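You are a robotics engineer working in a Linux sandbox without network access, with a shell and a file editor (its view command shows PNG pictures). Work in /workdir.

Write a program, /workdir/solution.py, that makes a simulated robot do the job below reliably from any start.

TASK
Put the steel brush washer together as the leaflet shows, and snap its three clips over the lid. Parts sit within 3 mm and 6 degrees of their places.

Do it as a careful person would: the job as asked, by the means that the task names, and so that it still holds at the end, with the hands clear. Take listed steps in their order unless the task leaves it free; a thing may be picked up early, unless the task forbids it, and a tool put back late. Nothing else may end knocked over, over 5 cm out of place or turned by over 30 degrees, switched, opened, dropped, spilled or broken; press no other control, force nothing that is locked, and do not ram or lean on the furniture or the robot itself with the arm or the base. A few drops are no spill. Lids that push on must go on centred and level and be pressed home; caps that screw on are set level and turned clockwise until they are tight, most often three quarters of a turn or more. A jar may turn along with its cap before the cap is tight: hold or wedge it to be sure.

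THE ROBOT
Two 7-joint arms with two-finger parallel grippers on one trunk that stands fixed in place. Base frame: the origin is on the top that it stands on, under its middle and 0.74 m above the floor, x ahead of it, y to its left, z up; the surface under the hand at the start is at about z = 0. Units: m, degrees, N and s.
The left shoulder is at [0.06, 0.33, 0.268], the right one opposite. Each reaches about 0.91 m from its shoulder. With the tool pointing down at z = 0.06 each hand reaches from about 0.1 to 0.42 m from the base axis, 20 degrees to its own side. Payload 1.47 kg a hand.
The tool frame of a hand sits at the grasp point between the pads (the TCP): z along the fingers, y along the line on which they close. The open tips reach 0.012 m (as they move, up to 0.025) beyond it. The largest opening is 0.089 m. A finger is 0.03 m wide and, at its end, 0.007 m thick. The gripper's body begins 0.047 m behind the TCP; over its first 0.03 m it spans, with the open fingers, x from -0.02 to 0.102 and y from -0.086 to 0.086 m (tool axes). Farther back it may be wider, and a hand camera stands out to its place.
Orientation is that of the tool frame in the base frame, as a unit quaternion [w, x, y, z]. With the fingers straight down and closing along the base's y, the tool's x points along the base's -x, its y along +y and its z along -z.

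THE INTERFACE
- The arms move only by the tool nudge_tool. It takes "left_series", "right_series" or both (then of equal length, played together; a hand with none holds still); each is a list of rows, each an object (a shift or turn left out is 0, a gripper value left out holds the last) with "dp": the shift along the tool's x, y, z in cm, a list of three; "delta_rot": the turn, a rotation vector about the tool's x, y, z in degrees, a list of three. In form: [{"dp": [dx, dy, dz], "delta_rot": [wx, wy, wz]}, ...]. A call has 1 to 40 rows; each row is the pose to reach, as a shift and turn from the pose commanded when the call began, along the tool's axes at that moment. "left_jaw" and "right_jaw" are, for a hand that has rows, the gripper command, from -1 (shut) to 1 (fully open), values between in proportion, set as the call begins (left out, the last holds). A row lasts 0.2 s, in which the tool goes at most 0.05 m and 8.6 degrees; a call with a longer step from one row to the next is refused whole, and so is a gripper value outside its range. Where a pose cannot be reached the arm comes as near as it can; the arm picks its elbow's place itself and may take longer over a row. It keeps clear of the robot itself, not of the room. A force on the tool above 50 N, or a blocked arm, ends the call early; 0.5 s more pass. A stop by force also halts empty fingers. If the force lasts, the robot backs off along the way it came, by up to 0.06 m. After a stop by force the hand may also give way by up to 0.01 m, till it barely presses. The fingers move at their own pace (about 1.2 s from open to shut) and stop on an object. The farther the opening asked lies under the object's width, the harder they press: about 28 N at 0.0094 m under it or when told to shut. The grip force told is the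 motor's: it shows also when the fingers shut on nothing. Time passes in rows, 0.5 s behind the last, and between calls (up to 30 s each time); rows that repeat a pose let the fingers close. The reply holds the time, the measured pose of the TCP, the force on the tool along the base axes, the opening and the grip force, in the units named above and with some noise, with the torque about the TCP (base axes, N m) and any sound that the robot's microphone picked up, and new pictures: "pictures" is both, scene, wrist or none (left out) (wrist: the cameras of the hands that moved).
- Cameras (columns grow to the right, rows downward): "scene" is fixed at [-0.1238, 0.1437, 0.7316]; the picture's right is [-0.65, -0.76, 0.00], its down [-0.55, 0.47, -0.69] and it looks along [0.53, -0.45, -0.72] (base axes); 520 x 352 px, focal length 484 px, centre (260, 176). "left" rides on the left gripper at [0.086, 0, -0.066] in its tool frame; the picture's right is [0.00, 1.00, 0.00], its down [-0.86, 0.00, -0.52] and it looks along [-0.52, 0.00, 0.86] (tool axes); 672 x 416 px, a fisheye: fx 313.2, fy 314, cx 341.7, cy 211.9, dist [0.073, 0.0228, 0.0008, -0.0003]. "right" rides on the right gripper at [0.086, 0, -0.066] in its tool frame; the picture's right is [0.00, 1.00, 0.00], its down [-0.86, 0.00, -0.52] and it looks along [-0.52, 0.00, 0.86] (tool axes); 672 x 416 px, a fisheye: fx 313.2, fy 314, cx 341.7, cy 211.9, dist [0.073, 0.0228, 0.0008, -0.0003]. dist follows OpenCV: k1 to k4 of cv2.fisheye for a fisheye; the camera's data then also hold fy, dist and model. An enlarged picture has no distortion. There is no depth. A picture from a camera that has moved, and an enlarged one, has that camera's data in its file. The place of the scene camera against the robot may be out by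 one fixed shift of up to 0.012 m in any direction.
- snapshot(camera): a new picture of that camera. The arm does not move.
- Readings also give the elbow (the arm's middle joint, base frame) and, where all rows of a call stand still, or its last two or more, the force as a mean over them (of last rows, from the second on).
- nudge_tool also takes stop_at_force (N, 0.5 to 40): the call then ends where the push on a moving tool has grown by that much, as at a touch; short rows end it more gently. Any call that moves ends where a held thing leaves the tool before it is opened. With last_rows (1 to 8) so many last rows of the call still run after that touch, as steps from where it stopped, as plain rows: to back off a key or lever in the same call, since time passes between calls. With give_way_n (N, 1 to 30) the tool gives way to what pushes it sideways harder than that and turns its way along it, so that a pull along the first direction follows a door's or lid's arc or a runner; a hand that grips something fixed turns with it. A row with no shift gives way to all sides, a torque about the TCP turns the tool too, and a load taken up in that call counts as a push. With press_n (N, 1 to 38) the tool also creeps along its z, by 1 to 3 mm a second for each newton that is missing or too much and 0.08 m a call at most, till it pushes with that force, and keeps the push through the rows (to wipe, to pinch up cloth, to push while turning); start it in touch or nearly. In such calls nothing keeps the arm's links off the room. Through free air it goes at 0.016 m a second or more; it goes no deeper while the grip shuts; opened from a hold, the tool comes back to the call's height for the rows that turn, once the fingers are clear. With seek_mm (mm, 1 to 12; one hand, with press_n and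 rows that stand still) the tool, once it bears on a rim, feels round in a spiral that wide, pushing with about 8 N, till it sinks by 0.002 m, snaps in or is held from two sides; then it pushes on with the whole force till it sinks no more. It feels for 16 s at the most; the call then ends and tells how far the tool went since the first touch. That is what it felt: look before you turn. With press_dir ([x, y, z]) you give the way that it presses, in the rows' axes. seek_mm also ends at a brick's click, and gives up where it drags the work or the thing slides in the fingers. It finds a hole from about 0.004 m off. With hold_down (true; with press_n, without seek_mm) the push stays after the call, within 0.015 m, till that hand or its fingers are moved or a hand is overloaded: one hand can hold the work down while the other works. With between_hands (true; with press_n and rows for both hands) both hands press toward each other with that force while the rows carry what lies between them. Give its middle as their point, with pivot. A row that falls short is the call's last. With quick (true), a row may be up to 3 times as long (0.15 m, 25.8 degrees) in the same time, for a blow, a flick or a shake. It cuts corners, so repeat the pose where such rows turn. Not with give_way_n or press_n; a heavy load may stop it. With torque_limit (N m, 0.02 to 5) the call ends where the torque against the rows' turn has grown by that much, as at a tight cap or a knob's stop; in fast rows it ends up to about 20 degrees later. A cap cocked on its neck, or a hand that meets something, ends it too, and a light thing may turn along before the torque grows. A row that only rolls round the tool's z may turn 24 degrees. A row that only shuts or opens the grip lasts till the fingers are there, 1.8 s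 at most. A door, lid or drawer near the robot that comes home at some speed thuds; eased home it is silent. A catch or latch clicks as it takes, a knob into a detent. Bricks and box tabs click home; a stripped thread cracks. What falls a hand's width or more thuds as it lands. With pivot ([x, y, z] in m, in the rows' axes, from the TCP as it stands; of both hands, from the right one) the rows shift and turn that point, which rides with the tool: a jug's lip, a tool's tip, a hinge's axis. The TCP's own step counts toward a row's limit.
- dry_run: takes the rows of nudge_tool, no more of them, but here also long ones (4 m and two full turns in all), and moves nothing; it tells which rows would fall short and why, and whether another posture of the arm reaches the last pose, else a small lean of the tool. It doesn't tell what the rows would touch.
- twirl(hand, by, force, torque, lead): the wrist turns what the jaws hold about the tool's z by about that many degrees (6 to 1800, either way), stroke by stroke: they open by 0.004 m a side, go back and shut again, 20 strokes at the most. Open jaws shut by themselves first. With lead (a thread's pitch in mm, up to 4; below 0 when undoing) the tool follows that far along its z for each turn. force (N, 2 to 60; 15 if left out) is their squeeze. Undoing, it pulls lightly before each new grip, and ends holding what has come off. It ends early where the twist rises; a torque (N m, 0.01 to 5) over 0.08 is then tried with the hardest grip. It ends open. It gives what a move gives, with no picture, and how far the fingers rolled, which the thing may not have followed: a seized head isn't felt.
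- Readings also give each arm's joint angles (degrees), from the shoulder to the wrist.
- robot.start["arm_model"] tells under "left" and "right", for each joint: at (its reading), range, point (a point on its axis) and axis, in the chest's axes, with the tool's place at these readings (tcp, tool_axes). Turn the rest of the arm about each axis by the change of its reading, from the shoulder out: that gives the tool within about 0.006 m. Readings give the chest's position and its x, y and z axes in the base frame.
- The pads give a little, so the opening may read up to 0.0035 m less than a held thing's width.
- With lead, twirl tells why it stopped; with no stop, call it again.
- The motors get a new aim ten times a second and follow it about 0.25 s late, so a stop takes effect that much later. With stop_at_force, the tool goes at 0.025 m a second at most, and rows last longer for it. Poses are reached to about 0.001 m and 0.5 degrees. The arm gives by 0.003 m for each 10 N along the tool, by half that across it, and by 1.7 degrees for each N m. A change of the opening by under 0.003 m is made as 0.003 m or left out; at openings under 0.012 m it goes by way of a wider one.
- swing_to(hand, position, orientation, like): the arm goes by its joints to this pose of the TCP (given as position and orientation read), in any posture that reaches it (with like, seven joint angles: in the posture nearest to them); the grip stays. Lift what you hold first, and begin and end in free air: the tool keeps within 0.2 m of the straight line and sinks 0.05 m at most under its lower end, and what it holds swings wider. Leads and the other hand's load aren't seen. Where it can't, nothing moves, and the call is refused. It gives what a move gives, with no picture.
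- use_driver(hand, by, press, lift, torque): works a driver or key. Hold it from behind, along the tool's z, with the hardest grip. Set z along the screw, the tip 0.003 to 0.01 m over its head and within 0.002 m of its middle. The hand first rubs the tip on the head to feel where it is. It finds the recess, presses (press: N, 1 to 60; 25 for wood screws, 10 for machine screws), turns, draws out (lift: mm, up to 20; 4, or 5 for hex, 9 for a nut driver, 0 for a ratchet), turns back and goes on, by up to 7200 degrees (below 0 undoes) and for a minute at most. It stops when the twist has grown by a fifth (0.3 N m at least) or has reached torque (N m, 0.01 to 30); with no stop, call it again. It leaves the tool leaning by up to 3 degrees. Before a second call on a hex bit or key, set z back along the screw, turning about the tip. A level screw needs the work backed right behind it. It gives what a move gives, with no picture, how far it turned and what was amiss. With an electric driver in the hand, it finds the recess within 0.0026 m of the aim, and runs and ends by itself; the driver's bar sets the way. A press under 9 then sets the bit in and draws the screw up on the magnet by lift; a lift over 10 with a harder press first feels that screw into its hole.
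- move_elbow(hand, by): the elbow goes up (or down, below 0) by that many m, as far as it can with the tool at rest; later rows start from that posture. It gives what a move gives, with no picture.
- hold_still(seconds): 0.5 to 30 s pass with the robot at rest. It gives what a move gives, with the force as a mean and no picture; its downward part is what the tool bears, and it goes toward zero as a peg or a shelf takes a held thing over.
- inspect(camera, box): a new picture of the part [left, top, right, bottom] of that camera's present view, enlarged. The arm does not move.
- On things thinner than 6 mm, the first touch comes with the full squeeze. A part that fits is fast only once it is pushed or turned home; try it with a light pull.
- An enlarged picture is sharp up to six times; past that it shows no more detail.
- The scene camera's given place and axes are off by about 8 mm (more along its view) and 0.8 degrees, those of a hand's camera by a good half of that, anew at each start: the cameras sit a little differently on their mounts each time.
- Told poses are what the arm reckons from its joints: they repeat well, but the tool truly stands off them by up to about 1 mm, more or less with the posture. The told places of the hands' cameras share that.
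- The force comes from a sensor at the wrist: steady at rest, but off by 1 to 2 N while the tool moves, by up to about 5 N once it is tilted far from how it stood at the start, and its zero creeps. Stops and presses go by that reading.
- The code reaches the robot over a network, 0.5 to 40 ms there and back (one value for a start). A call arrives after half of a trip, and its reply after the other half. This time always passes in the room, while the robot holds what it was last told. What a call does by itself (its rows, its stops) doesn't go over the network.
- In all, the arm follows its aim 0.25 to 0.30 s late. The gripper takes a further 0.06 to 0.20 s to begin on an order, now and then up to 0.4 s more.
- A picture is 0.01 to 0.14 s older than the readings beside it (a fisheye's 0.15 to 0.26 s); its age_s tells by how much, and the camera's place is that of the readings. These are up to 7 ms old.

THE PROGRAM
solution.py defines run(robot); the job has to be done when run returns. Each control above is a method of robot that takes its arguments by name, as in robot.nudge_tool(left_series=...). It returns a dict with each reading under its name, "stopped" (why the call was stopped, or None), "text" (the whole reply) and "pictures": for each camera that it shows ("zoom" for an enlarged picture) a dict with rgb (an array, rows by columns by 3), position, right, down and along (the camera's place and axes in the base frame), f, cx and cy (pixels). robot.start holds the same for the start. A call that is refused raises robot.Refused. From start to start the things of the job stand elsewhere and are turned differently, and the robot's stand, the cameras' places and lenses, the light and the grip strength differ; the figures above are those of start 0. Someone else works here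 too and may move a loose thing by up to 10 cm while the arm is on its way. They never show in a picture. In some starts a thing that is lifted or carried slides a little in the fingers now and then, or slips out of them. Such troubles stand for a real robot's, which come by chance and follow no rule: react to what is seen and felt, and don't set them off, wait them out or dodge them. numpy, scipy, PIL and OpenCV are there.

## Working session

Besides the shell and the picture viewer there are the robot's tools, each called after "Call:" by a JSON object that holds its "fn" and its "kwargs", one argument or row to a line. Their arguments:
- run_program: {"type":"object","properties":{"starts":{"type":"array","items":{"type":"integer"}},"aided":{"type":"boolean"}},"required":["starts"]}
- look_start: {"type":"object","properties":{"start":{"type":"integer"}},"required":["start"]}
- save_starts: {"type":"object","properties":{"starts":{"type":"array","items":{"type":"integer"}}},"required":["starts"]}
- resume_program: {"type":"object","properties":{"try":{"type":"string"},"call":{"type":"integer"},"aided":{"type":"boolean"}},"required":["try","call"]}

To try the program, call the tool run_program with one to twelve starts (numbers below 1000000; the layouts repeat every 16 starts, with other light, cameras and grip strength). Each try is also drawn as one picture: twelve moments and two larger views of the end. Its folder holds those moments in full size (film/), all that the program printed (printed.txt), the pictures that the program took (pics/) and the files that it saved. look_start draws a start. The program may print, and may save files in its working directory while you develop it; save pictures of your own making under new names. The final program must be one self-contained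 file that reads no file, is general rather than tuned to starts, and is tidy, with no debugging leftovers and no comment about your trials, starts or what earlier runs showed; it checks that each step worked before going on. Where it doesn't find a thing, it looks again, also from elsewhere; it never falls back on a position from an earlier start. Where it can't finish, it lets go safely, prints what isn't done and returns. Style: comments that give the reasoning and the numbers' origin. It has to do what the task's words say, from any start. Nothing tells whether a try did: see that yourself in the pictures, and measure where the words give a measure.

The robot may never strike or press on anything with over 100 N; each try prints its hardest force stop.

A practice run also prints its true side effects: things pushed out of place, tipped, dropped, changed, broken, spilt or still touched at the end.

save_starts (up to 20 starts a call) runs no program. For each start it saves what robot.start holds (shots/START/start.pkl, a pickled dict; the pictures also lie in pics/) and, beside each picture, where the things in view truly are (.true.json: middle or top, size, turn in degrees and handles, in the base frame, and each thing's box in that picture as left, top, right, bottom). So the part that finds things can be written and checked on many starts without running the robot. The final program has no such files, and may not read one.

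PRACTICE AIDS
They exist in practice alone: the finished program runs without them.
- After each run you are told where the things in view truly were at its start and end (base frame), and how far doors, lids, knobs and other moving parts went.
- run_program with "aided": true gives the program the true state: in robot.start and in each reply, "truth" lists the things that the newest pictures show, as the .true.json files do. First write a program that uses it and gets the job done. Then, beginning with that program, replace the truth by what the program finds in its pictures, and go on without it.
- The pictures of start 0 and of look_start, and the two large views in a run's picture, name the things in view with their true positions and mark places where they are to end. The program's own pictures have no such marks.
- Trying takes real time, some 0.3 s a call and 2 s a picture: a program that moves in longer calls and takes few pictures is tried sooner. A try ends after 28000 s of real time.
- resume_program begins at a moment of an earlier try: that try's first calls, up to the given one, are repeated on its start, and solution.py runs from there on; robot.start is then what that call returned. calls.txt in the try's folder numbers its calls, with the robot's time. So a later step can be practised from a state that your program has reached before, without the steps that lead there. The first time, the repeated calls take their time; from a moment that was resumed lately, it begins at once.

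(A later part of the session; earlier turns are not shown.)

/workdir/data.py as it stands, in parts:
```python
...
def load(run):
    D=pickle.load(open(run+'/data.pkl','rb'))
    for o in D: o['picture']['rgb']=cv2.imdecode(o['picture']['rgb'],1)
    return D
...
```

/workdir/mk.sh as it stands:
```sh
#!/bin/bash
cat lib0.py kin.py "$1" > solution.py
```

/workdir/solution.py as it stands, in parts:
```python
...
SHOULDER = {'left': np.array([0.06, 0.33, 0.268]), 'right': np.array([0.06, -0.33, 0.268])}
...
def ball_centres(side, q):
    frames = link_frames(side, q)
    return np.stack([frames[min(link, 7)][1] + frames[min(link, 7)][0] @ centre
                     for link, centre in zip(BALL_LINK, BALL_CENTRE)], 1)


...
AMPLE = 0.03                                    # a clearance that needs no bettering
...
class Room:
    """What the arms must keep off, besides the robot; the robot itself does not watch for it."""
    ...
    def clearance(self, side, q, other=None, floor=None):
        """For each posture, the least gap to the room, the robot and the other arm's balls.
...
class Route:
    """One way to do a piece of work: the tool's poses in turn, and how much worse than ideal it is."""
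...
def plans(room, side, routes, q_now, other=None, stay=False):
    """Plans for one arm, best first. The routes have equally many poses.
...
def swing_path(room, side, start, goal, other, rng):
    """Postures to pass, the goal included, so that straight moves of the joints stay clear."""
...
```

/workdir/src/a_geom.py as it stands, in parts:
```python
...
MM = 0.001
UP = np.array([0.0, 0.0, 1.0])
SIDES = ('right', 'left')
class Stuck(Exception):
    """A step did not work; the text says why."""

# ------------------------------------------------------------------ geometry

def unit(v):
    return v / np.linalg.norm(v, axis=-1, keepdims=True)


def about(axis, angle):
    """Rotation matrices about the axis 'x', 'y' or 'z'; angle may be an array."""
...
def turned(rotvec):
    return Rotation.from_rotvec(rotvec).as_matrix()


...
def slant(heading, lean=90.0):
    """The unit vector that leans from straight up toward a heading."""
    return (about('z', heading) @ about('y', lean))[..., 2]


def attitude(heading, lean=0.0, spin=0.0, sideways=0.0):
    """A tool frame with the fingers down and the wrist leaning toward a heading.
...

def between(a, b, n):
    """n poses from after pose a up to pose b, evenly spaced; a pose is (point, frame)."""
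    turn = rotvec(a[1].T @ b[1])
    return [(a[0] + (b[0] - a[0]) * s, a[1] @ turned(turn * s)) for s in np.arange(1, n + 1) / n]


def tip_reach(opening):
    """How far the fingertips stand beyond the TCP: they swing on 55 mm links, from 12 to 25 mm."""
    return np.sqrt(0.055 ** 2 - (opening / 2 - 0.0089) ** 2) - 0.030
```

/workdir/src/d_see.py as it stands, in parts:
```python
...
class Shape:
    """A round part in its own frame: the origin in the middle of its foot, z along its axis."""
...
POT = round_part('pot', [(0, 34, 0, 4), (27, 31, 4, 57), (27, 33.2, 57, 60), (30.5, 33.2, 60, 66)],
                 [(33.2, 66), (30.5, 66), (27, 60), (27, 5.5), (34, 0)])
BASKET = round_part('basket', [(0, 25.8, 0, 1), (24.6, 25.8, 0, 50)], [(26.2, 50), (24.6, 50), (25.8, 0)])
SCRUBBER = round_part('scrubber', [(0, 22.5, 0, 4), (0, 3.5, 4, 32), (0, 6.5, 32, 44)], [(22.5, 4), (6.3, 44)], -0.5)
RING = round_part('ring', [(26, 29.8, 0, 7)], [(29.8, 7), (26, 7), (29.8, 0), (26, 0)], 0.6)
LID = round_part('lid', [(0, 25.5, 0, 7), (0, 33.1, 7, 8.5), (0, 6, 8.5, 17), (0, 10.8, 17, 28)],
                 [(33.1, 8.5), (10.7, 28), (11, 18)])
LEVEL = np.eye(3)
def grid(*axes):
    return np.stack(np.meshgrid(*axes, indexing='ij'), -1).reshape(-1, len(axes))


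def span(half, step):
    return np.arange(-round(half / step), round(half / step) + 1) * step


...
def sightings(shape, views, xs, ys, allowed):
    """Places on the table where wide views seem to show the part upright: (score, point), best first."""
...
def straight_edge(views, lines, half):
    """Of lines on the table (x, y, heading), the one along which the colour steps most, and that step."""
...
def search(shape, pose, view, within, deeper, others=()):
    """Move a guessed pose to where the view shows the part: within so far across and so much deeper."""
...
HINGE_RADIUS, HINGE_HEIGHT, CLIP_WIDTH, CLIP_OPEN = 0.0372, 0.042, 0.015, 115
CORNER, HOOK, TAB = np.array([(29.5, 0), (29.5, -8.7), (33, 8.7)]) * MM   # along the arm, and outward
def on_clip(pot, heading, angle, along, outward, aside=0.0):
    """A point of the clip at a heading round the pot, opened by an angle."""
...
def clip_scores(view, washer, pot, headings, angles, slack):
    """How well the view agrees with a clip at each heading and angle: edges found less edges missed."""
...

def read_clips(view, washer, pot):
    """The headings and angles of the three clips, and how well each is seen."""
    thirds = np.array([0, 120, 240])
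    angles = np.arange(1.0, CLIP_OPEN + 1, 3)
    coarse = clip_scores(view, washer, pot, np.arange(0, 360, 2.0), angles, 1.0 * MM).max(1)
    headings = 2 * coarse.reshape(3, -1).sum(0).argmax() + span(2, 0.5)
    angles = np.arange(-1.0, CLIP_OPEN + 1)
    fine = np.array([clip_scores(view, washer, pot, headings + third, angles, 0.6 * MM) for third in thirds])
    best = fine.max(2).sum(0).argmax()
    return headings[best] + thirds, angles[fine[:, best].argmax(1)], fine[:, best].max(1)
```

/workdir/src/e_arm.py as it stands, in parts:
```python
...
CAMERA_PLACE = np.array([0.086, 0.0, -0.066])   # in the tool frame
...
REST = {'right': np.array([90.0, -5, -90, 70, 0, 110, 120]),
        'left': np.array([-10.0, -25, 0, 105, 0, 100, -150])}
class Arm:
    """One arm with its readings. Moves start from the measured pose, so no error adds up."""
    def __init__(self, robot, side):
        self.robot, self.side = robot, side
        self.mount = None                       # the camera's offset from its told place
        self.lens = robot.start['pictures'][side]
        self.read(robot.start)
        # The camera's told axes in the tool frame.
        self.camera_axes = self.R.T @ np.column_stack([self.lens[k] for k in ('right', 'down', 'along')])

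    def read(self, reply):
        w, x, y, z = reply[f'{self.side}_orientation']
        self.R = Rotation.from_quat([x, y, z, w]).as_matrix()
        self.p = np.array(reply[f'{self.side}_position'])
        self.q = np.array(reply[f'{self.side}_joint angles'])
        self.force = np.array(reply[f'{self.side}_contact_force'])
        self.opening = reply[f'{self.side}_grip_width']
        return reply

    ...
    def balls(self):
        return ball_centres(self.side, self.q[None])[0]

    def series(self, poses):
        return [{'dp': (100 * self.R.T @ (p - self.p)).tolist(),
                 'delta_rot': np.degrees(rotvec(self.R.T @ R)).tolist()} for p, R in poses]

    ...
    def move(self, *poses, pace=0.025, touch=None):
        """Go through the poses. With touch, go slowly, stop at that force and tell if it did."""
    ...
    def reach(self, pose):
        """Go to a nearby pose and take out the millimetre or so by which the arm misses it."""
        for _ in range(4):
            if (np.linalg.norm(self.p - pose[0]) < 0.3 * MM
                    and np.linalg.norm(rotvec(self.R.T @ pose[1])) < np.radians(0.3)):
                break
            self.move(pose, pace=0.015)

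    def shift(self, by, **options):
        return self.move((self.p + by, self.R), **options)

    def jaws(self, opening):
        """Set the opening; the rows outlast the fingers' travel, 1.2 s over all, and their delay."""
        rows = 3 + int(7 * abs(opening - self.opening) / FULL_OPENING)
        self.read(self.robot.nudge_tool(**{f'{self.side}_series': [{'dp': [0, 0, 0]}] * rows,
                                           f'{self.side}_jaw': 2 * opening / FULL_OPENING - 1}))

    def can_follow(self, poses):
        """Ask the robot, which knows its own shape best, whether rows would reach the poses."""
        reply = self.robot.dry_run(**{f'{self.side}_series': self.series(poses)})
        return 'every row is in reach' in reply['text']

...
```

```bash
cd /workdir && export OMP_NUM_THREADS=1 OPENBLAS_NUM_THREADS=1 && python - <<'E'
s=open('src/d_see.py').read()
a=s.index("def read_clips")
s=s[:a]+'''def read_clips(view, washer, pot, known):
    """The three clips' headings and angles. Known are those of the last look, if there was one."""
    def fitting(headings, angles, slack):
        # Grey on grey is faint, so an angle far from the expected one needs clearly better evidence.
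        return np.array([clip_scores(view, washer, pot, headings + 120 * k, angles, slack)
                         - np.minimum(0.25 * np.abs(angles - expected[k]), 8) for k in range(3)])

    headings, expected = known[0][0] + np.arange(-60, 60, 2.0), known[1]
    best = fitting(headings, np.arange(1.0, CLIP_OPEN + 1, 3), 1.0 * MM).max(2).sum(0).argmax()
    headings, angles = headings[best] + span(2, 0.5), np.arange(-1.0, CLIP_OPEN + 1)
    fine = fitting(headings, angles, 0.6 * MM)
    best = fine.max(2).sum(0).argmax()
    return headings[best] + 120 * np.arange(3), angles[fine[:, best].argmax(1)]
'''
open('src/d_see.py','w').write(s)
s=open('src/e_arm.py').read()
s=s.replace("""        self.force = np.array(reply[f'{self.side}_contact_force'])
""","""        self.force = np.array(reply[f'{self.side}_contact_force'])
        self.moment = np.array(reply[f'{self.side}_moment'])
""")
open('src/e_arm.py','w').write(s)
s=open('src/a_geom.py').read()
s=s.replace('''def between(a, b, n):''','''def compose(a, b):
    """Pose b, which is given in the frame of pose a, in the base frame; a pose is (point, frame)."""
    return a[0] + a[1] @ b[0], a[1] @ b[1]


def inverse(pose):
    return -pose[1].T @ pose[0], pose[1].T


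def tilt(frame):
    return np.degrees(np.arccos(np.clip(frame[2, 2], -1, 1)))


def uprighting(frame):
    """The least turn that makes the frame's z point straight up."""
    axis = np.cross(frame[:, 2], UP) + [1e-9, 0, 0]
    return turned(unit(axis) * np.radians(tilt(frame)))


def bearing(v):
    return np.degrees(np.arctan2(v[1], v[0]))


def between(a, b, n):''').replace("evenly spaced; a pose is (point, frame).","evenly spaced.")
s=s.replace('''# ------------------------------------------------------------------ geometry''','''class Lost(Stuck):
    """A thing is not where it was last seen."""

    def __init__(self, shape):
        super().__init__(f'the {shape.name} is not where it was')
        self.shape = shape


# ------------------------------------------------------------------ geometry''')
open('src/a_geom.py','w').write(s)
E
cat > src/f_job.py <<'E'


# ------------------------------------------------------------------ the ways to do each step

RIM = 0.067             # the top of the pot, and of the ring in it
CARRY = 0.083           # a carried part's foot passes over everything on the table
LOOK = 0.135            # the TCP's height for a look, with the fingertips over the lid's knob
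SEEN = 0.62             # share of its outline that a thing shows; another thing's edges give up to 0.58
TOUCH = 4               # twice the force sensor's error in motion
REACH = tip_reach(0.02)


@dataclass
class Part:
    shape: Shape
    seat: float         # the height of its foot in the pot
    tips: float         # the height of the fingertips over its foot
    loose: float        # the opening that lets it go
    tight: float        # the opening asked for to hold it
    lean: float         # how far the hand may lean


# The basket and the ring fill the pot's bore, so the fingers spread inside them. The scrubber's knob
# ends inside the basket, which fingers opened by more than 5 mm, or reaching deeper, would take along.
PARTS = [Part(BASKET, seat=0.0055, tips=0.034, loose=0.008, tight=0.030, lean=12),
         Part(SCRUBBER, seat=0.010, tips=0.037, loose=0.018, tight=0.003, lean=12),
         Part(RING, seat=0.060, tips=0.0015, loose=0.012, tight=0.034, lean=0),
         Part(LID, seat=0.060, tips=0.015, loose=0.034, tight=0.003, lean=12)]


def washer(parts):
    """The pot with these parts in it. They lie a little off its middle, so only the lid's rims are used."""
    bands = [POT.bands] + [part.shape.bands + np.array([0, 0, 1, 1]) * part.seat for part in parts]
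    rims = [part.shape.rims + [0, part.seat] for part in parts if part.shape is LID]
    return Shape('pot', np.vstack(bands), np.vstack(rims + [POT.rims[-1:] if rims else POT.rims]), 0.0)


def look_pose(point, R):
    """Stand back, so that the camera is nearly over the point and the fingers do not hide it."""
    return np.r_[point[:2] - 0.06 * R[:2, 0], LOOK], R


def look_routes(point):
    return [Route([look_pose(point, attitude(heading, lean))], abs(lean) / 20)
            for heading in range(0, 360, 20) for lean in (0, 15, -15)]


def survey_routes(camera):
    """Lean back so that the camera looks straight down, with the fingers out at the picture's far side."""
    frames = [(attitude(heading, -20), abs(heading - 180) / 90) for heading in range(0, 360, 30)]
    return [Route([(camera - R @ CAMERA_PLACE, R)], cost) for R, cost in frames]


def calibration_routes(pot):
    """Three views, turned and at different heights, tell the camera's errors from the pot's place."""
    stops = ((0, 0.16, 0.04, 0.0), (70, 0.2, 0.03, 0.03), (140, 0.14, 0.05, -0.02))   # turn, height, back, aside
    return [Route([(np.r_[pot[:2], height] - back * slant(heading + turn) + aside * slant(heading + turn + 90),
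                    attitude(heading + turn, lean)) for turn, height, back, aside in stops], abs(lean) / 20)
            for heading in range(0, 360, 20) for lean in (0, 12, -12)]


def grasp_pose(part, pose, R):
    return pose[0] + pose[1][:, 2] * part.tips - R[:, 2] * REACH, R


def raised(pose, by):
    return pose[0] + UP * by, pose[1]


def seating_poses(part, pot, R):
    held = grasp_pose(part, (pot, LEVEL), R)
    return [raised(held, CARRY), raised(held, part.seat), raised(held, CARRY), look_pose(pot, R)]


def carry_routes(side, part, pose, pot):
    """Look, take, lift, carry on an arc round the arm's own column, seat, and look again."""
    base = SHOULDER[side] * [1, 1, 0]
    start, end = (pose[0] - base) * [1, 1, 0], pot - base
    near = min(np.linalg.norm(start), np.linalg.norm(end)) < 0.21
    leans = {0, part.lean, -part.lean} if near else {0}
    routes = []
    for heading, lean, extra in itertools.product(range(0, 360, 20), leans, (0, -60, 60)):
        swept = bearing(end) - bearing(start)
        frames = [attitude(heading + (swept + extra) * s, lean) for s in (0, 0.3, 0.65, 1)]
        grasp = grasp_pose(part, pose, frames[0])
        lifted, seating = raised(grasp, CARRY - pose[0][2]), seating_poses(part, pot, frames[3])
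        # Closer to the column than 0.22 m, the arm would have to fold more than it can.
        via = [(base + UP * lifted[0][2] + slant(bearing(start) + swept * s)
                * max(0.22, np.linalg.norm(start) * (1 - s) + np.linalg.norm(end) * s), R)
               for s, R in zip((0.3, 0.65), frames[1:3])]
        routes.append(Route([look_pose(pose[0], frames[0]), raised(grasp, 0.03), grasp, lifted, *via, *seating],
                            abs(lean) / 20 + abs(extra) / 200))
    return routes


def clip_grasp(pot, heading, angle, spin, lean):
    """The pads on both sides of the clip's end, reaching 8 mm past it.

    They are set outward, and more so as the clip nears the pot, to keep off its rim and lugs.
    """
    corner = on_clip(pot, heading, np.array(angle), *CORNER)
    outward = 0.010 - 0.006 * angle / CLIP_OPEN
    return corner + outward * slant(heading, lean + 90) + (REACH - 0.008) * slant(heading, lean), attitude(heading, lean, spin)


def turn_about_hinge(pose, pot, heading, angle):
    """A pose that rides along as the clip is turned toward shut by the angle."""
    hinge = pot + HINGE_RADIUS * slant(heading) + HINGE_HEIGHT * UP
    turn = turned(-np.radians(angle) * slant(heading + 90))
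    return hinge + turn @ (pose[0] - hinge), turn @ pose[1]


def clip_routes(pot, heading, angle):
    """Look, take the clip, and turn it for as long as the hand can lean with it."""
    # The last turn aims 3 degrees into the catch, where the clip slides between the pads.
    left = angle - 4
    routes = []
    for spin, middle, most in itertools.product((0, 180), (0, -8, 8, -16, 16, -25), (40, 24)):
        sweep = left / np.ceil(left / most)
        grasp = clip_grasp(pot, heading, angle, spin, middle + sweep / 2)
        end = turn_about_hinge(grasp, pot, heading, sweep)
        look = look_pose(pot, attitude(heading, middle, spin))
        routes.append(Route([look, raised(grasp, 0.045), grasp, turn_about_hinge(grasp, pot, heading, sweep / 2),
                             end, raised(end, 0.04), look], abs(middle) / 25 + (40 - most) / 30, (spin, middle, sweep)))
    return routes


# Where the tips of the shut fingers bear (radius, height). The pusher's tips reach 5 mm under the tab
# of a clip at its catch, so that the tab lodges under the bar on the finger's back and cannot ride up.
PUSHER, BACKER = (0.0487, 0.0687), (0.0332, 0.0625)


def paddle_pose(pot, heading, spot, stand_off, spin, lean, sideways):
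    """The back of the shut fingers turned to the pot, leaning so that the two hands clear each other."""
    R = attitude(heading, lean, spin, sideways)
    tip = pot + (spot[0] + stand_off) * slant(heading) + spot[1] * UP + 0.007 * slant(heading, lean + 90)
    return tip - R[:, 2] * tip_reach(0), R


def paddle_routes(pot, heading, spot):
    routes = []
    for choice in itertools.product((90, -90), (15, 8, 25), (0, -10, 10)):
        ready = paddle_pose(pot, heading, spot, 0.012, *choice)
        routes.append(Route([raised(ready, 0.05), ready, paddle_pose(pot, heading, spot, -0.006, *choice)],
                            abs(choice[1] - 15) / 30 + abs(choice[2]) / 15, choice))
    return routes


# ------------------------------------------------------------------ the job

OTHER = {'left': 'right', 'right': 'left'}
# Pairs of camera places from which the right hand sees all the table in reach.
SURVEYS = np.array([[(0.29, -0.39, 0.39), (0.29, -0.15, 0.39)],
                    [(0.34, -0.33, 0.42), (0.33, -0.06, 0.42)],
                    [(0.33, -0.40, 0.33), (0.26, -0.08, 0.35)]])
NEARLY_SHUT, SHUT = 14, 3       # a clip's catch begins at 7 degrees


class Job:
    def __init__(self, robot):
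        self.robot = robot
        self.arms = {side: Arm(robot, side) for side in SIDES}
        # Until they are seen, wall and card are taken to be as near as they can be to the arm and the work.
        self.room = Room(-0.49, np.array([0.45, 0.0]))
        self.place = {}             # where each thing was last seen, by name
        self.inside = []            # the parts that are in the pot
        self.clips = np.arange(3) * 120.0, np.full(3, float(CLIP_OPEN))
        self.rng = np.random.default_rng(0)

    @property
    def pot(self):
        return self.place['pot'][0] * [1, 1, 0]

    # -------------------------------------------------------------- getting about

    def furnish(self):
        """Tell the planner what stands on the table."""
        shapes = [washer(self.inside)] + [part.shape for part in PARTS[len(self.inside):]]
        self.room.things = [(*self.place[shape.name][0][:2], radius, top) for shape in shapes
                            if shape.name in self.place for _, radius, _, top in shape.bands]

    def go(self, arm, posture):
        if np.abs(arm.q - posture).max() > 8:
            for q in swing_path(self.room, arm.side, arm.q, posture, self.arms[OTHER[arm.side]].balls(), self.rng):
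                arm.swing(q)

    def park(self, side):
        if np.abs(self.arms[side].q - REST[side]).max() > 15:
            self.go(self.arms[side], REST[side])

    def begin(self, plan):
        """Bring the arm to the start of a plan, and tell if the robot can follow the rest."""
        arm = self.arms[plan.side]
        self.go(arm, plan.joints[0])
        arm.move(plan.route.poses[0])
        return len(plan.route.poses) == 1 or arm.can_follow(plan.route.poses[1:])

    def visit(self, routes, sides=SIDES):
        """Begin the best of the routes, which may depend on the side; gives the arm and the route."""
        self.furnish()
        found = []
        for side in sides:
            resting = ball_centres(OTHER[side], REST[OTHER[side]][None])[0]
            offered = routes(side) if callable(routes) else routes
            best = {id(plan.route): plan for plan in plans(self.room, side, offered, self.arms[side].q, resting)[::-1]}
            found += sorted(best.values(), key=lambda plan: plan.cost)[:4]
        for plan in sorted(found, key=lambda plan: plan.cost):
            try:
                self.park(OTHER[plan.side])
                if self.begin(plan):
                    return self.arms[plan.side], plan.route
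            except Stuck as trouble:
                print(f'Trying another way: {trouble}')
        raise Stuck('no arm can get there')

    # -------------------------------------------------------------- finding things

    def survey(self, cameras):
        views = [self.visit(survey_routes(camera), ['right'])[0].view() for camera in cameras]
        # An edge worth the name steps by 15 grey levels; the table's own grain gives 3 to 8.
        (_, wall, _), step = straight_edge(views[:1], grid([0.27], np.arange(-0.9, -0.42, 0.002), [-1, 0, 1]), 0.2)
        if step > 15:
            self.room.wall = wall
        lines = grid(np.arange(0.42, 0.6, 0.002), np.arange(-0.5, -0.1, 0.05), np.arange(82, 99))
        (x, y, heading), step = straight_edge(views, lines, 0.2)
        if step > 15:
            slope = 1 / np.tan(np.radians(heading))
            self.room.card = np.array([x - slope * y, slope])
        return views

    def leads(self, shape, views, around=None):
        """Where the views suggest the thing is: on the open table, clear of the arm's foot and the others."""
        taken = [(SHOULDER['right'], 0.09)] + [(pose[0], 0.045) for name, pose in self.place.items() if name != shape.name]

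        def allowed(points):
            x, y, _ = points.T
            free = (y > self.room.wall) & (x < self.room.card[0] + self.room.card[1] * y - 0.01)
            for centre, radius in taken:
                free &= np.hypot(x - centre[0], y - centre[1]) > radius
            return free

        (x0, x1), (y0, y1) = ((0.06, 0.58), (-0.72, 0.16)) if around is None else around[:2, None] + [-0.13, 0.13]
        return [point for _, point in sightings(shape, views, np.arange(x0, x1, 0.0025), np.arange(y0, y1, 0.0025), allowed)]

    def locate(self, shape):
        """Search the table, from elsewhere if need be, and make sure with a close look."""
        for cameras in SURVEYS:
            for point in self.leads(shape, self.survey(cameras)):
                self.place[shape.name] = point, LEVEL
                try:
                    return self.look(self.visit(look_routes(point))[0], shape)
                except Stuck:
                    continue
        self.place.pop(shape.name, None)
        raise Stuck(f'the {shape.name} is nowhere to be seen')

    def look(self, arm, shape, view=None, others=(), earlier=()):
        """Measure a thing on the table near its last place; gives the view."""
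        guess = self.place[shape.name]
        # The pot stands level on the table. A part may lie on a tray, or lean on its edge.
        firm = shape.name == 'pot' and arm.mount is not None
        guess = (self.pot, LEVEL) if firm else guess
        view = view or arm.view(guess[0] + UP * shape.rims[0, 1] * 0.7, 0.09 if shape.name == 'pot' else 0.06)
        guess = search(shape, guess, view, 15 * MM, 2 * MM if firm else 14 * MM, others)
        spread = [10 * MM, 10 * MM, 1 * MM, 0.1] if firm else [10 * MM, 10 * MM, 10 * MM, 2]
        pose, share = fit(shape, guess, [view, *earlier], spread, others)
        if share < SEEN:
            raise Lost(shape)
        self.place[shape.name] = pose
        return view

    def look_at_clips(self, arm):
        shape = washer(self.inside)
        self.clips = read_clips(self.look(arm, shape), shape, self.place['pot'][0], self.clips)

    def calibrate(self, side):
        arm, route = self.visit(calibration_routes(self.pot), [side])
        views = []
        for pose in route.poses:
            arm.move(pose)
            views.append(self.look(arm, POT))
        mount, pot, left = calibrate(views, self.pot)
        # The arm's own errors leave up to 0.3 mm; more means that the pot was moved meanwhile.
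        if left > 0.6 * MM:
            raise Stuck('the views of the pot do not agree')
        arm.mount, self.place['pot'] = mount, (pot, LEVEL)

    def get_ready(self):
        for arm in self.arms.values():
            arm.jaws(0.012)
        views = self.survey(SURVEYS[0])
        # The plainest things first, so that they are not taken for the grey basket.
        for shape in (RING, SCRUBBER, POT, LID, BASKET):
            for point in self.leads(shape, views)[:1]:
                self.place[shape.name] = point, LEVEL

    # -------------------------------------------------------------- the parts

    def look_in_hand(self, arm, view):
        """Measure how the part sits in the fingers, where it may have slid or swung."""
        shape, held = arm.load.shape, compose(arm.pose, arm.grip)
        for swing in (0, 7, -7, 14, -14, 24, -24):
            turn, pinch = turned(np.radians(swing) * arm.R[:, 1]), arm.p + arm.R[:, 2] * REACH
            guess = search(shape, (pinch + turn @ (held[0] - pinch), turn @ held[1]), view, 9 * MM, 9 * MM)
            pose, share = fit(shape, guess, [view], [5 * MM, 5 * MM, 5 * MM, 3])
            if share > SEEN:
                arm.grip = compose(inverse(arm.pose), pose)
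                return pose
        arm.load = None
        raise Lost(shape)

    def take(self, arm, part, R):
        shape = part.shape
        arm.jaws(0.034 if part.tight < part.loose else part.loose)
        arm.loose = arm.opening
        first = self.look(arm, shape)
        # A second look from just over it shows that it is still there, and fixes its height.
        over = shape.bands[:, 3].max() - part.tips + 0.012
        arm.move(raised(grasp_pose(part, self.place[shape.name], R), over))
        self.look(arm, shape, earlier=[first])
        grasp = grasp_pose(part, self.place[shape.name], R)
        arm.reach(raised(grasp, over - 0.007))
        if arm.move(grasp, pace=0.003, touch=TOUCH):
            if arm.p[2] > grasp[0][2] + 2.5 * MM:
                raise Stuck(f'the fingers met something over the {shape.name}')
            arm.shift(UP * 1 * MM)
        arm.jaws(part.tight)
        arm.load, arm.grip = part, compose(inverse(arm.pose), self.place[shape.name])
        arm.shift(UP * (CARRY - self.place[shape.name][0][2]), pace=0.015)
        self.look_in_hand(arm, arm.view(compose(arm.pose, arm.grip)[0] + UP * shape.rims[0, 1] * 0.7, 0.055))

    def holding_at(self, arm, foot):
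        """The tool's pose that holds the part upright with its foot at this point."""
        return compose((foot, uprighting(arm.R @ arm.grip[1]) @ arm.R @ arm.grip[1]), inverse(arm.grip))

    def look_over_pot(self, arm):
        """Measure part and pot in one picture, so that the camera's and the arm's errors cancel."""
        shape = washer(self.inside)
        for _ in range(3):
            view = arm.view(self.pot + UP * (RIM + CARRY + arm.load.shape.rims[0, 1] - 0.03) / 2, 0.075)
            held = [(arm.load.shape, self.look_in_hand(arm, view))]
            try:
                return self.look(arm, shape, view, held)
            except Lost:
                # Someone has moved it: look about from higher up, and follow it if the arm can.
                arm.shift(UP * 0.08)
                leads = self.leads(shape, [arm.view()], around=self.pot)
                if not leads:
                    raise
                self.place['pot'] = leads[0], LEVEL
                self.follow_pot(arm)
        raise Lost(shape)

    def follow_pot(self, arm):
        self.furnish()
        routes = [Route([arm.pose, *seating_poses(arm.load, self.pot, about('z', turn) @ arm.R)], abs(turn) / 200)
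                  for turn in range(-120, 121, 20)]
        for plan in plans(self.room, arm.side, routes, arm.q, self.arms[OTHER[arm.side]].balls(), stay=True)[:1]:
            return arm.move(plan.route.poses[1])
        raise Stuck('the pot has been moved out of this arm\'s way')

    def seat(self, arm, part):
        """Lower the part into the pot; the closest fit, the ring's, leaves 0.7 mm all round."""
        nudge = np.zeros(3)
        for _ in range(5):
            for _ in range(3):
                self.look_over_pot(arm)
                pot = self.place['pot'][0]
                over = self.holding_at(arm, pot + nudge + UP * CARRY)
                near = np.linalg.norm(over[0] - arm.p) < 3 * MM and tilt(arm.R @ arm.grip[1]) < 2
                arm.move(over)
                if near:
                    break
            arm.move(raised(over, RIM + 0.004 - CARRY), pace=0.005, touch=TOUCH)
            arm.reach(raised(over, RIM + 0.003 - CARRY))
            # Slowly while it enters and lands, as the arm takes a quarter of a second to stop.
            before = arm.moment
            stages = [(RIM - 0.014, 0.0015), (part.seat + 0.005, 0.004), (part.seat - 0.003, 0.0015)]
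            for height, pace in stages if part.seat < 0.05 else stages[2:]:
                if arm.move(raised(over, height - CARRY), pace=pace, touch=TOUCH):
                    break
            if compose(arm.pose, arm.grip)[0][2] < pot[2] + part.seat + 2.5 * MM:
                return
            # It stands on an edge. The torque about its axis tells on which side: move away from that.
            lever = np.cross(UP, arm.moment - before) / max(arm.force[2], 1) + arm.p - pot
            nudge -= 0.5 * MM * unit(lever * [1, 1, 0])
            arm.move(over, pace=0.01)
        raise Stuck(f'the {part.shape.name} does not go in')

    def release(self, arm):
        arm.jaws(arm.load.loose)
        arm.loose, arm.load = arm.load.loose, None
        arm.shift(UP * 0.025, pace=0.008)

    def check_seated(self, arm, part):
        """See that the part sits well within the 3 mm and 6 degrees that the task allows."""
        shape, before = part.shape, washer(self.inside)
        view = arm.view(self.pot + UP * 0.05, 0.055)
        self.look(arm, washer(self.inside + [part]), view)
        pot = self.place['pot']
        around = [(before, pot)]
        guess = search(shape, raised(pot, part.seat), view, 4 * MM, 5 * MM, around)
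        pose, share = fit(shape, guess, [view], [3 * MM, 3 * MM, 3 * MM, 2], around)
        off = pose[0] - pot[0] - UP * part.seat
        if share < SEEN or abs(off[2]) > 2.5 * MM or np.linalg.norm(off[:2]) > 2.8 * MM or tilt(pose[1]) > 4:
            self.place[shape.name] = pose
            raise Stuck(f'the {shape.name} does not sit in its place')
        self.inside.append(part)
        del self.place[shape.name]

    def put_in(self, part):
        for shape in (washer(self.inside), part.shape):
            if shape.name not in self.place:
                raise Lost(shape)
        arm, route = self.visit(lambda side: carry_routes(side, part, self.place[part.shape.name], self.pot))
        self.take(arm, part, route.poses[0][1])
        arm.move(*route.poses[4:7])
        self.seat(arm, part)
        self.release(arm)
        arm.move(raised(arm.pose, 0.02), look_pose(self.pot, arm.R))
        self.check_seated(arm, part)

    # -------------------------------------------------------------- the clips

    def lift_clip(self, k):
        """Turn the clip up by one stroke of the wrist."""
        arm, route = self.visit(clip_routes(self.pot, self.clips[0][k], self.clips[1][k]))
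        planned = self.clips[1][k]
        self.look_at_clips(arm)
        heading, angle = self.clips[0][k], self.clips[1][k]
        if abs(angle - planned) > 10:
            return
        spin, middle, sweep = route.choice
        grasp = clip_grasp(self.pot, heading, angle, spin, middle + sweep / 2)
        arm.loose = 0.03
        arm.jaws(arm.loose)
        arm.move(raised(grasp, 0.045))
        if arm.move(grasp, pace=0.005, touch=TOUCH):
            raise Stuck('the fingers met something over a clip')
        arm.reach(grasp)
        arm.jaws(0.012)
        if abs(arm.opening - CLIP_WIDTH) > 2.5 * MM:
            raise Stuck('the clip is not between the fingers')
        start = arm.pose
        arm.move(*(turn_about_hinge(start, self.pot, heading, a) for a in np.linspace(0, sweep, 12)[1:]))
        # The pads give, so the clip lags by about a twentieth of the turn.
        self.clips[1][k] = max(angle - 0.95 * sweep, 7)
        arm.jaws(arm.loose)
        arm.move(raised(arm.pose, 0.04), look_pose(self.pot, route.poses[0][1]))
        self.look_at_clips(arm)

    def squeeze_plans(self, heading):
        """Pairs of plans for the hand at the clip and the hand across the pot, best first."""
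        self.furnish()
        pairs = []
        for side in SIDES:
            pushing, backing = (plans(self.room, s, paddle_routes(self.pot, h, spot), self.arms[s].q)
                                for s, h, spot in ((side, heading, PUSHER), (OTHER[side], heading + 180, BACKER)))
            if not backing:
                continue
            postures = np.array([plan.joints[-1] for plan in backing[:150]])
            costs = np.array([plan.cost for plan in backing[:150]])
            for plan in pushing[:60]:
                gap = self.room.clearance(OTHER[side], postures, ball_centres(side, plan.joints[-1:])[0])
                cost = np.where(gap > 0, plan.cost + costs + 3 * np.maximum(1 - gap / AMPLE, 0) ** 2, np.inf)
                pairs.append((cost.min(), plan, backing[cost.argmin()]))
        pairs = sorted((pair for pair in pairs if np.isfinite(pair[0])), key=lambda pair: pair[0])
        return list({(a.side, a.route.choice, b.route.choice): (a, b) for _, a, b in pairs}.values())

    def snap_clip(self, k):
        for pair in self.squeeze_plans(self.clips[0][k])[:5]:
            try:
                first, second = sorted(pair, key=lambda plan: self.arms[plan.side].p[2])
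                self.park(second.side)
                if self.begin(first) and self.begin(second):
                    break
            except Stuck as trouble:
                print(f'Trying another way: {trouble}')
        else:
            raise Stuck('the hands cannot get to both sides of the pot')
        arms, heading = [self.arms[plan.side] for plan in pair], self.clips[0][k]
        ready = []
        for arm, plan, turn, spot in zip(arms, pair, (0, 180), (PUSHER, BACKER)):
            arm.loose = 0
            arm.jaws(0)
            self.look(arm, washer(self.inside))
            ready.append(paddle_pose(self.pot, heading + turn, spot, 0.012, *plan.route.choice))
        for arm, pose in zip(arms, ready):
            arm.move(raised(pose, 0.03))
            if arm.move(pose, pace=0.005, touch=TOUCH):
                raise Stuck('the fingers met something beside the pot')
            arm.reach(pose)
        self.squeeze(arms, -slant(heading))
        self.clips[1][k] = 0 if self.clicked else 7
        for arm in arms:
            arm.shift(UP * 0.05)

    def squeeze(self, arms, inward):
        """Move both hands in alike, so that the pot stays between them, till the catch clicks."""
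        def both(step):
            rows = {f'{arm.side}_series': arm.series([(arm.p + way * inward * step * s, arm.R) for s in (0.5, 1, 1)])
                    for arm, way in zip(arms, (1, -1))}
            reply = self.robot.nudge_tool(**rows)
            for arm in arms:
                arm.read(reply)
            return reply

        # The hands stand 12 mm off. From there on each yields by 0.7 mm a newton, and a catch takes up to 35 N.
        gone, self.clicked = 0.0, False
        for step in [0.012] + [0.002] * 20:
            reply = both(step)
            gone += step
            self.clicked = 'click' in reply['text']
            if self.clicked or reply['stopped'] or max(abs(arm.force @ inward) for arm in arms) > 44:
                break
        both(-gone / 2)
        both(-gone / 2)

    def close_clips(self):
        """Do the next thing that the clips need; tells if all are shut."""
        angles = self.clips[1]
        if angles.max() > NEARLY_SHUT:
            # Finish one clip before the next, which saves swinging round the pot.
            self.lift_clip(np.where(angles > NEARLY_SHUT, angles, np.inf).argmin())
        elif angles.max() > SHUT:
            self.snap_clip(angles.argmax())
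            self.look_at_clips(self.visit(look_routes(self.pot))[0])

    # -------------------------------------------------------------- the whole

    def let_go(self):
        """Set down what a hand holds where it came from, and take the hands up out of the work."""
        for arm in self.arms.values():
            if arm.load:
                foot = self.place[arm.load.shape.name][0]
                try:
                    arm.move(raised(arm.pose, max(CARRY - compose(arm.pose, arm.grip)[0][2], 0)))
                    arm.move(self.holding_at(arm, np.r_[foot[:2], CARRY]))
                    arm.move(self.holding_at(arm, foot - UP * 2 * MM), pace=0.003, touch=TOUCH)
                except Stuck as trouble:
                    print(f'While setting it down: {trouble}')
                self.release(arm)
            if arm.p[2] < LOOK - 0.005:
                arm.jaws(arm.loose)
                arm.shift(UP * (LOOK - arm.p[2]), pace=0.015)

    def next_step(self):
        """Do the next thing that is to be done; tells if there was any."""
        unset = [side for side in SIDES if self.arms[side].mount is None]
        if not self.place:
            self.get_ready()
        elif 'pot' not in self.place:
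            raise Lost(washer(self.inside))
        elif unset:
            self.calibrate(unset[0])
        elif len(self.inside) < len(PARTS):
            self.put_in(PARTS[len(self.inside)])
            if len(self.inside) == len(PARTS):
                self.look_at_clips(self.visit(look_routes(self.pot))[0])
        elif self.clips[1].max() > SHUT:
            self.close_clips()
        else:
            return False
        return True

    def work(self):
        setbacks, lost = 0, None
        # The job takes about 20 steps when all goes well.
        for _ in range(70):
            try:
                if lost:
                    shape, lost = lost, None
                    self.locate(shape)
                if not self.next_step():
                    return
            except Stuck as trouble:
                print(f'Setback: {trouble}')
                setbacks += 1
                lost = getattr(trouble, 'shape', None)
                self.let_go()
                if setbacks > 14:
                    return


def run(robot):
    job = Job(robot)
    try:
        job.work()
        for side in SIDES:
            job.park(side)
    except Stuck as trouble:
        print(f'Stopped: {trouble}')
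    left = [f'the {part.shape.name} is not in' for part in PARTS[len(job.inside):]]
    left += [f'a clip is open by {angle:.0f} degrees' for angle in job.clips[1] if angle > SHUT]
    print('Not done: ' + '; '.join(left) if left else 'Done: the washer is together and its three clips are shut.')
E
python - <<'E'
s=open('/workdir/src/e_arm.py').read()
s=s.replace("""        self.lens = robot""","""        self.load, self.grip = None, None       # the part in the fingers, and its pose in the tool frame
        self.loose = 0.012                      # the opening that frees the fingers from their present work
        self.lens = robot""")
open('/workdir/src/e_arm.py','w').write(s)
E
cat > dev.py <<'E'


# ---- development harness (not part of the solution)
import pickle as _pk, time as _tm, traceback as _tb
np.set_printoptions(precision=2, suppress=True, linewidth=200)
_T={};_V=[];_N=[0];_run=run;_JOB=[None]
_NM={'pot':'steel brush washer','basket':'sieve basket','scrubber':'blue scrubber','ring':'orange sealing ring','lid':'brush washer lid'}
def _foot(n):
    t=_T.get(_NM[n])
    if t is None: return None
    if n=='pot':
        a=np.radians(t['yaw']-90);return np.r_[np.array(t['centre'][:2])-.0043*np.array([np.cos(a),np.sin(a)]),t['foot_top_z'][0]]
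    return np.r_[t['centre'][:2],t['foot_top_z'][0]]
def _log(*a): print('[%d]'%_N[0],*a,flush=True)
class _R:
    def __init__(s,r): s.r=r
    def __getattr__(s,k):
        f=getattr(s.r,k)
        if k in('start','Refused'): return f
        def g(**kw):
            _N[0]+=1
            try: o=f(**kw)
            except s.r.Refused as e: _log('REFUSED',k,str(e)[:200]);raise
            for x in o.get('truth',[]): _T[x['name']]=x
            if o.get('stopped'): _log('  stop:',o['stopped'][:150],*[(sd[0],np.array(o[sd+'_position'])*1e3,np.array(o[sd+'_contact_force'])) for sd in SIDES if sd+'_series' in kw or kw.get('hand')==sd])
            for l in o['text'].split('\n'):
                if 'heard' in l: _log('  ',l)
            if k=='dry_run' and 'every row is in reach' not in o['text']: _log('  dry:',o['text'][:300].replace('\n',' '))
            if 'left_series' in kw and 'right_series' in kw: _log('  both',*[np.array(o[sd+k2])*m for sd in SIDES for k2,m in(('_position',1e3),('_contact_force',1))]) if _VERB else None
            return o
        return g
_VERB=False
_view=Arm.view
def _v(s,*a):
    v=_view(s,*a);v.n=_N[0]
    _V.append(dict(n=_N[0],picture=dict(v.picture,rgb=cv2.imencode('.png',v.rgb)[1]),tool=v.tool,opening=v.opening,side=s.side,mount=s.mount,truth=dict(_T),fits=[]));v.rec=_V[-1]
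    return v
Arm.view=_v
_fit=fit
def fit(shape,pose,views,spread,others=()):
    p,sh=_fit(shape,pose,views,spread,others);f=_foot(shape.name)
    views[0].rec['fits'].append((shape.name,shape.bands,shape.rims,p,sh))
    import sys
    who=sys._getframe(1).f_code.co_name
    if who not in('calibrate','<listcomp>'): _log('  fit',who,shape.name,views[0].rec['side'][0],'%.2f'%sh,(p[0]*1e3).round(1),'tilt %.1f'%tilt(p[1]),'' if f is None else 'err %s tt %s'%(((p[0]-f)*1e3).round(1),_T[_NM[shape.name]].get('tilt')))
    return p,sh
_rc=read_clips
def read_clips(view,w,pot,known):
    h,a=_rc(view,w,pot,known);tr=[]
    for x in h:
        c=[t for k,t in _T.items() if 'clip' in k and abs((bearing(np.array(t['pivot'])-pot)-x+180)%360-180)<30]
        tr.append(c[0]['now'] if c else None)
    view.rec['clips']=(pot,h,a,known[1].copy(),tr)
    _log('  clips h %.1f'%h[0],a,'exp',known[1],'true',tr);return h,a
_cal=calibrate
def calibrate(v,p):
    m,q,l=_cal(v,p);f=_foot('pot');_log('  calib',m[:3]*1e3,np.degrees(m[3:]),'left %.2f'%(l*1e3),'' if f is None else (q-f)*1e3);return m,q,l
def _wrap(n):
    f=getattr(Job,n)
    def g(s,*a,**k):
        _JOB[0]=s
        if n=='next_step' : _pk.dump(dict(place=s.place,inside=len(s.inside),clips=s.clips,room=(s.room.wall,s.room.card),mounts={k:x.mount for k,x in s.arms.items()}),open('state_%d.pkl'%_N[0],'wb'));return f(s)
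        if n=='begin': p=a[0];_log(' plan',p.side,'cost %.2f gap %.0f'%(p.cost,p.gap*1e3),np.round(p.route.choice,0),p.joints[0].round().astype(int))
        else: _log(n,*[getattr(getattr(x,'shape',x),'name',x) for x in a if not isinstance(x,(Arm,np.ndarray,list))])
        return f(s,*a,**k)
    setattr(Job,n,g)
for _n in('next_step','begin','put_in','seat','lift_clip','snap_clip','locate','let_go','calibrate','follow_pot','set_upright'):
    if hasattr(Job,_n): _wrap(_n)
_sq=Job.squeeze
def _s(s,arms,inward):
    global _VERB;_VERB=True
    try: return _sq(s,arms,inward)
    finally: _VERB=False
Job.squeeze=_s
_STATE=None
#STATE
if _STATE:
    _init=Job.__init__
    def _i(s,r):
        _init(s,r);d=_pk.loads(_STATE);s.place=d['place'];s.inside=PARTS[:d['inside']];s.clips=d['clips'];s.room.wall,s.room.card=d['room']
        for k,m in d['mounts'].items(): s.arms[k].mount=m
    Job.__init__=_i
def run(robot):
    t0=_tm.process_time()
    for x in robot.start.get('truth',[]): _T[x['name']]=x
    try: _run(_R(robot))
    except Exception: _tb.print_exc();print(_tb.format_exc())
    _log('cpu %.0f'%(_tm.process_time()-t0))
    _pk.dump(_V,open('views.pkl','wb'))
E
cat > build.sh <<'E'
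#!/bin/bash
# build.sh            -> clean solution
# build.sh dev [run call] -> with harness, optionally resuming with the state saved at that call
cd /workdir; cat src/[a-z]_*.py > solution.py
if [ "$1" = dev ]; then
python - "$2" "$3" <<'P'
import sys
d=open('dev.py').read()
if sys.argv[1]: d=d.replace('#STATE','_STATE=%r;_N[0]=%s'%(open(f'runs/{sys.argv[1]}/state_{sys.argv[2]}.pkl','rb').read(),sys.argv[2]))
open('solution.py','a').write(d)
P
fi
python -c "import ast;ast.parse(open('solution.py').read())"; python -m pyflakes solution.py 2>/dev/null | head; wc -l solution.py
E
chmod +x build.sh; ./build.sh dev
```

```text
1533 solution.py
```

Call:
{"fn": "run_program", "kwargs": {
  "starts": [2],
  "aided": true
}}

```text
start 2: the program ran to its end; ended at 958 s after 641 calls; force stops 0; side effects: none; picture: runs/020_start2/film.png
truly, at the start (base frame, m): steel brush washer middle [0.295, -0.057, 0.033], turned 134.0 degrees; sieve basket middle [0.409, -0.327, 0.025], turned 80.0 degrees; blue scrubber middle [0.301, -0.386, 0.023], turned -131.0 degrees; orange sealing ring middle [0.182, -0.202, 0.018], turned -79.0 degrees; brush washer lid middle [0.395, -0.183, 0.015], turned -161.0 degrees; first toggle clip middle [0.332, -0.021, 0.033], turned to 115.0 degrees (shut 0.0, open 115.0); third toggle clip middle [0.305, -0.112, 0.033], turned to 115.0 degrees (shut 0.0, open 115.0); second toggle clip middle [0.24, -0.043, 0.033], turned to 115.0 degrees (shut 0.0, open 115.0); draining tray middle [0.229, -0.233, 0.007], turned -79.0 degrees; brush washer leaflet middle [0.626, -0.266, 0.133], turned -89.0 degrees; violet watercolour pan middle [0.307, 0.127, 0.012], turned -96.0 degrees; three well mixing dish middle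 [0.377, 0.197, 0.014], turned -90.0 degrees; black watercolour pan middle [0.307, 0.176, 0.012], turned -87.0 degrees; scarlet watercolour pan middle [0.243, 0.127, 0.012], turned -85.0 degrees; large pan tray middle [0.315, 0.197, 0.005], turned -90.0 degrees; sky watercolour pan middle [0.243, 0.173, 0.012], turned -96.0 degrees
truly, at the end (base frame, m): steel brush washer middle [0.295, -0.058, 0.033], turned 132.0 degrees; sieve basket middle [0.293, -0.06, 0.031], turned 129.0 degrees; blue scrubber middle [0.294, -0.06, 0.033], turned -72.0 degrees; orange sealing ring middle [0.293, -0.06, 0.064], turned -60.0 degrees; brush washer lid middle [0.293, -0.06, 0.075], turned -127.0 degrees; colour chart middle [0.634, 0.46, 0.133], turned -90.0 degrees; brush washer leaflet middle [0.626, -0.266, 0.133], turned -89.0 degrees
truly, parts that move: first toggle clip turns from 0 (shut) to 115 (open) degrees: 115 at the start, 115 to 115 on the way, 115 at the end; third toggle clip turns from 0 (shut) to 115 (open) degrees: 115 at the start, 115 to 115 on the way, 115 at the end; second toggle clip turns from 0 (shut) to 115 (open) degrees: 115 at the start, 115 to 115 on the way, 115 at the end
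 [ 108   58 -118  112   43  119  162]
[573]  plan right cost 0.12 gap 47 [] [126  48 -75 104  50  70 156]
[576]   fit look lid r 0.18 [238.3 129.3   4.9] tilt 0.9 err [-54.7 189.3 -55.1] tt 0
[576]  plan right cost 0.03 gap 82 [] [112  44 -64  97  43  67 156]
[579]   fit look lid r 0.29 [303.8 129.1 -15.7] tilt 0.1 err [ 10.8 189.1 -75.7] tt 0
[579]  plan right cost 0.03 gap 81 [] [117  39 -60 100  38  64 144]
[582]   fit look lid r 0.29 [246.1 128.6  16.5] tilt 1.2 err [-46.9 188.6 -43.5] tt 0
[582]  plan right cost 0.02 gap 86 [] [112  38 -52  96  33  63 150]
[584]   fit look lid r 0.24 [244.7 169.1  21.1] tilt 0.8 err [-48.3 229.1 -38.9] tt 0
[584]  plan right cost 0.05 gap 109 [] [ 92  44 -48  85  34  67 138]
[587]   fit look lid r 0.11 [385.4 135.8  10.8] tilt 0.7 err [ 92.4 195.8 -49.2] tt 0
[587]  plan right cost 0.13 gap 103 [] [  87   45 -116  107   28  112  144]
[590]  plan right cost 0.35 gap 101 [] [ 102   12  -77   95   20  101 -156]
[597]  plan right cost 0.13 gap 69 [] [ 133    6  -83  132    9   47 -156]
[600]   fit look lid r 0.13 [268.5 -28.8  17.5] tilt 0.2 err [-24.5  31.2 -42.5] tt 0
[600]  plan right cost 0.09 gap 71 [] [130  19 -72 124  24  52 -96]
[603]   fit look lid r 0.18 [238.2 131.6   7.6] tilt 0.8 err [-54.8 191.6 -52.4] tt 0
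[607]  plan left cost 0.18 gap 49 [] [  77   22    3  104   -1   54 -120]
[611]   fit look lid l 0.03 [ 101.  -207.2    7. ] tilt 0.0 err [-192.  -147.2  -53. ] tt 0
[611]  plan left cost 0.17 gap 24 [] [  78   31    2   91   -1   59 -120]
[614]   fit look lid l 0.05 [ 114.1 -254.    -8. ] tilt 0.1 err [-178.9 -194.   -68. ] tt 0
[614]  plan left cost 0.14 gap 126 [] [  19   -6    2  141    0   46 -120]
[617]   fit look lid l 0.19 [366.4 157.6  -7.5] tilt 0.8 err [ 73.4 217.6 -67.5] tt 0
[618]  plan right cost 0.15 gap 46 [] [  88   35 -112  123   22   91  144]
[621]  plan right cost 0.35 gap 51 [] [ 160   15 -129  120   21   88 -156]
[628]  plan right cost 0.11 gap 68 [] [ 133   21  -85  130   27   52 -150]
[631]   fit look lid r 0.02 [272.8   8.    5.3] tilt 0.0 err [-20.2  68.  -54.7] tt 0
[635]  plan left cost 0.17 gap 81 [] [  70   27    5   97   -3   57 -144]
[639]   fit look lid l 0.13 [ 163.8 -191.2  -15.9] tilt 0.3 err [-129.2 -131.2  -75.9] tt 0
Setback: the lid is nowhere to be seen
[639] let_go
[639] put_in lid
Setback: the lid is not where it was
[639] let_go
Not done: the lid is not in; a clip is open by 115 degrees; a clip is open by 115 degrees; a clip is open by 115 degrees
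[641] cpu 117
```

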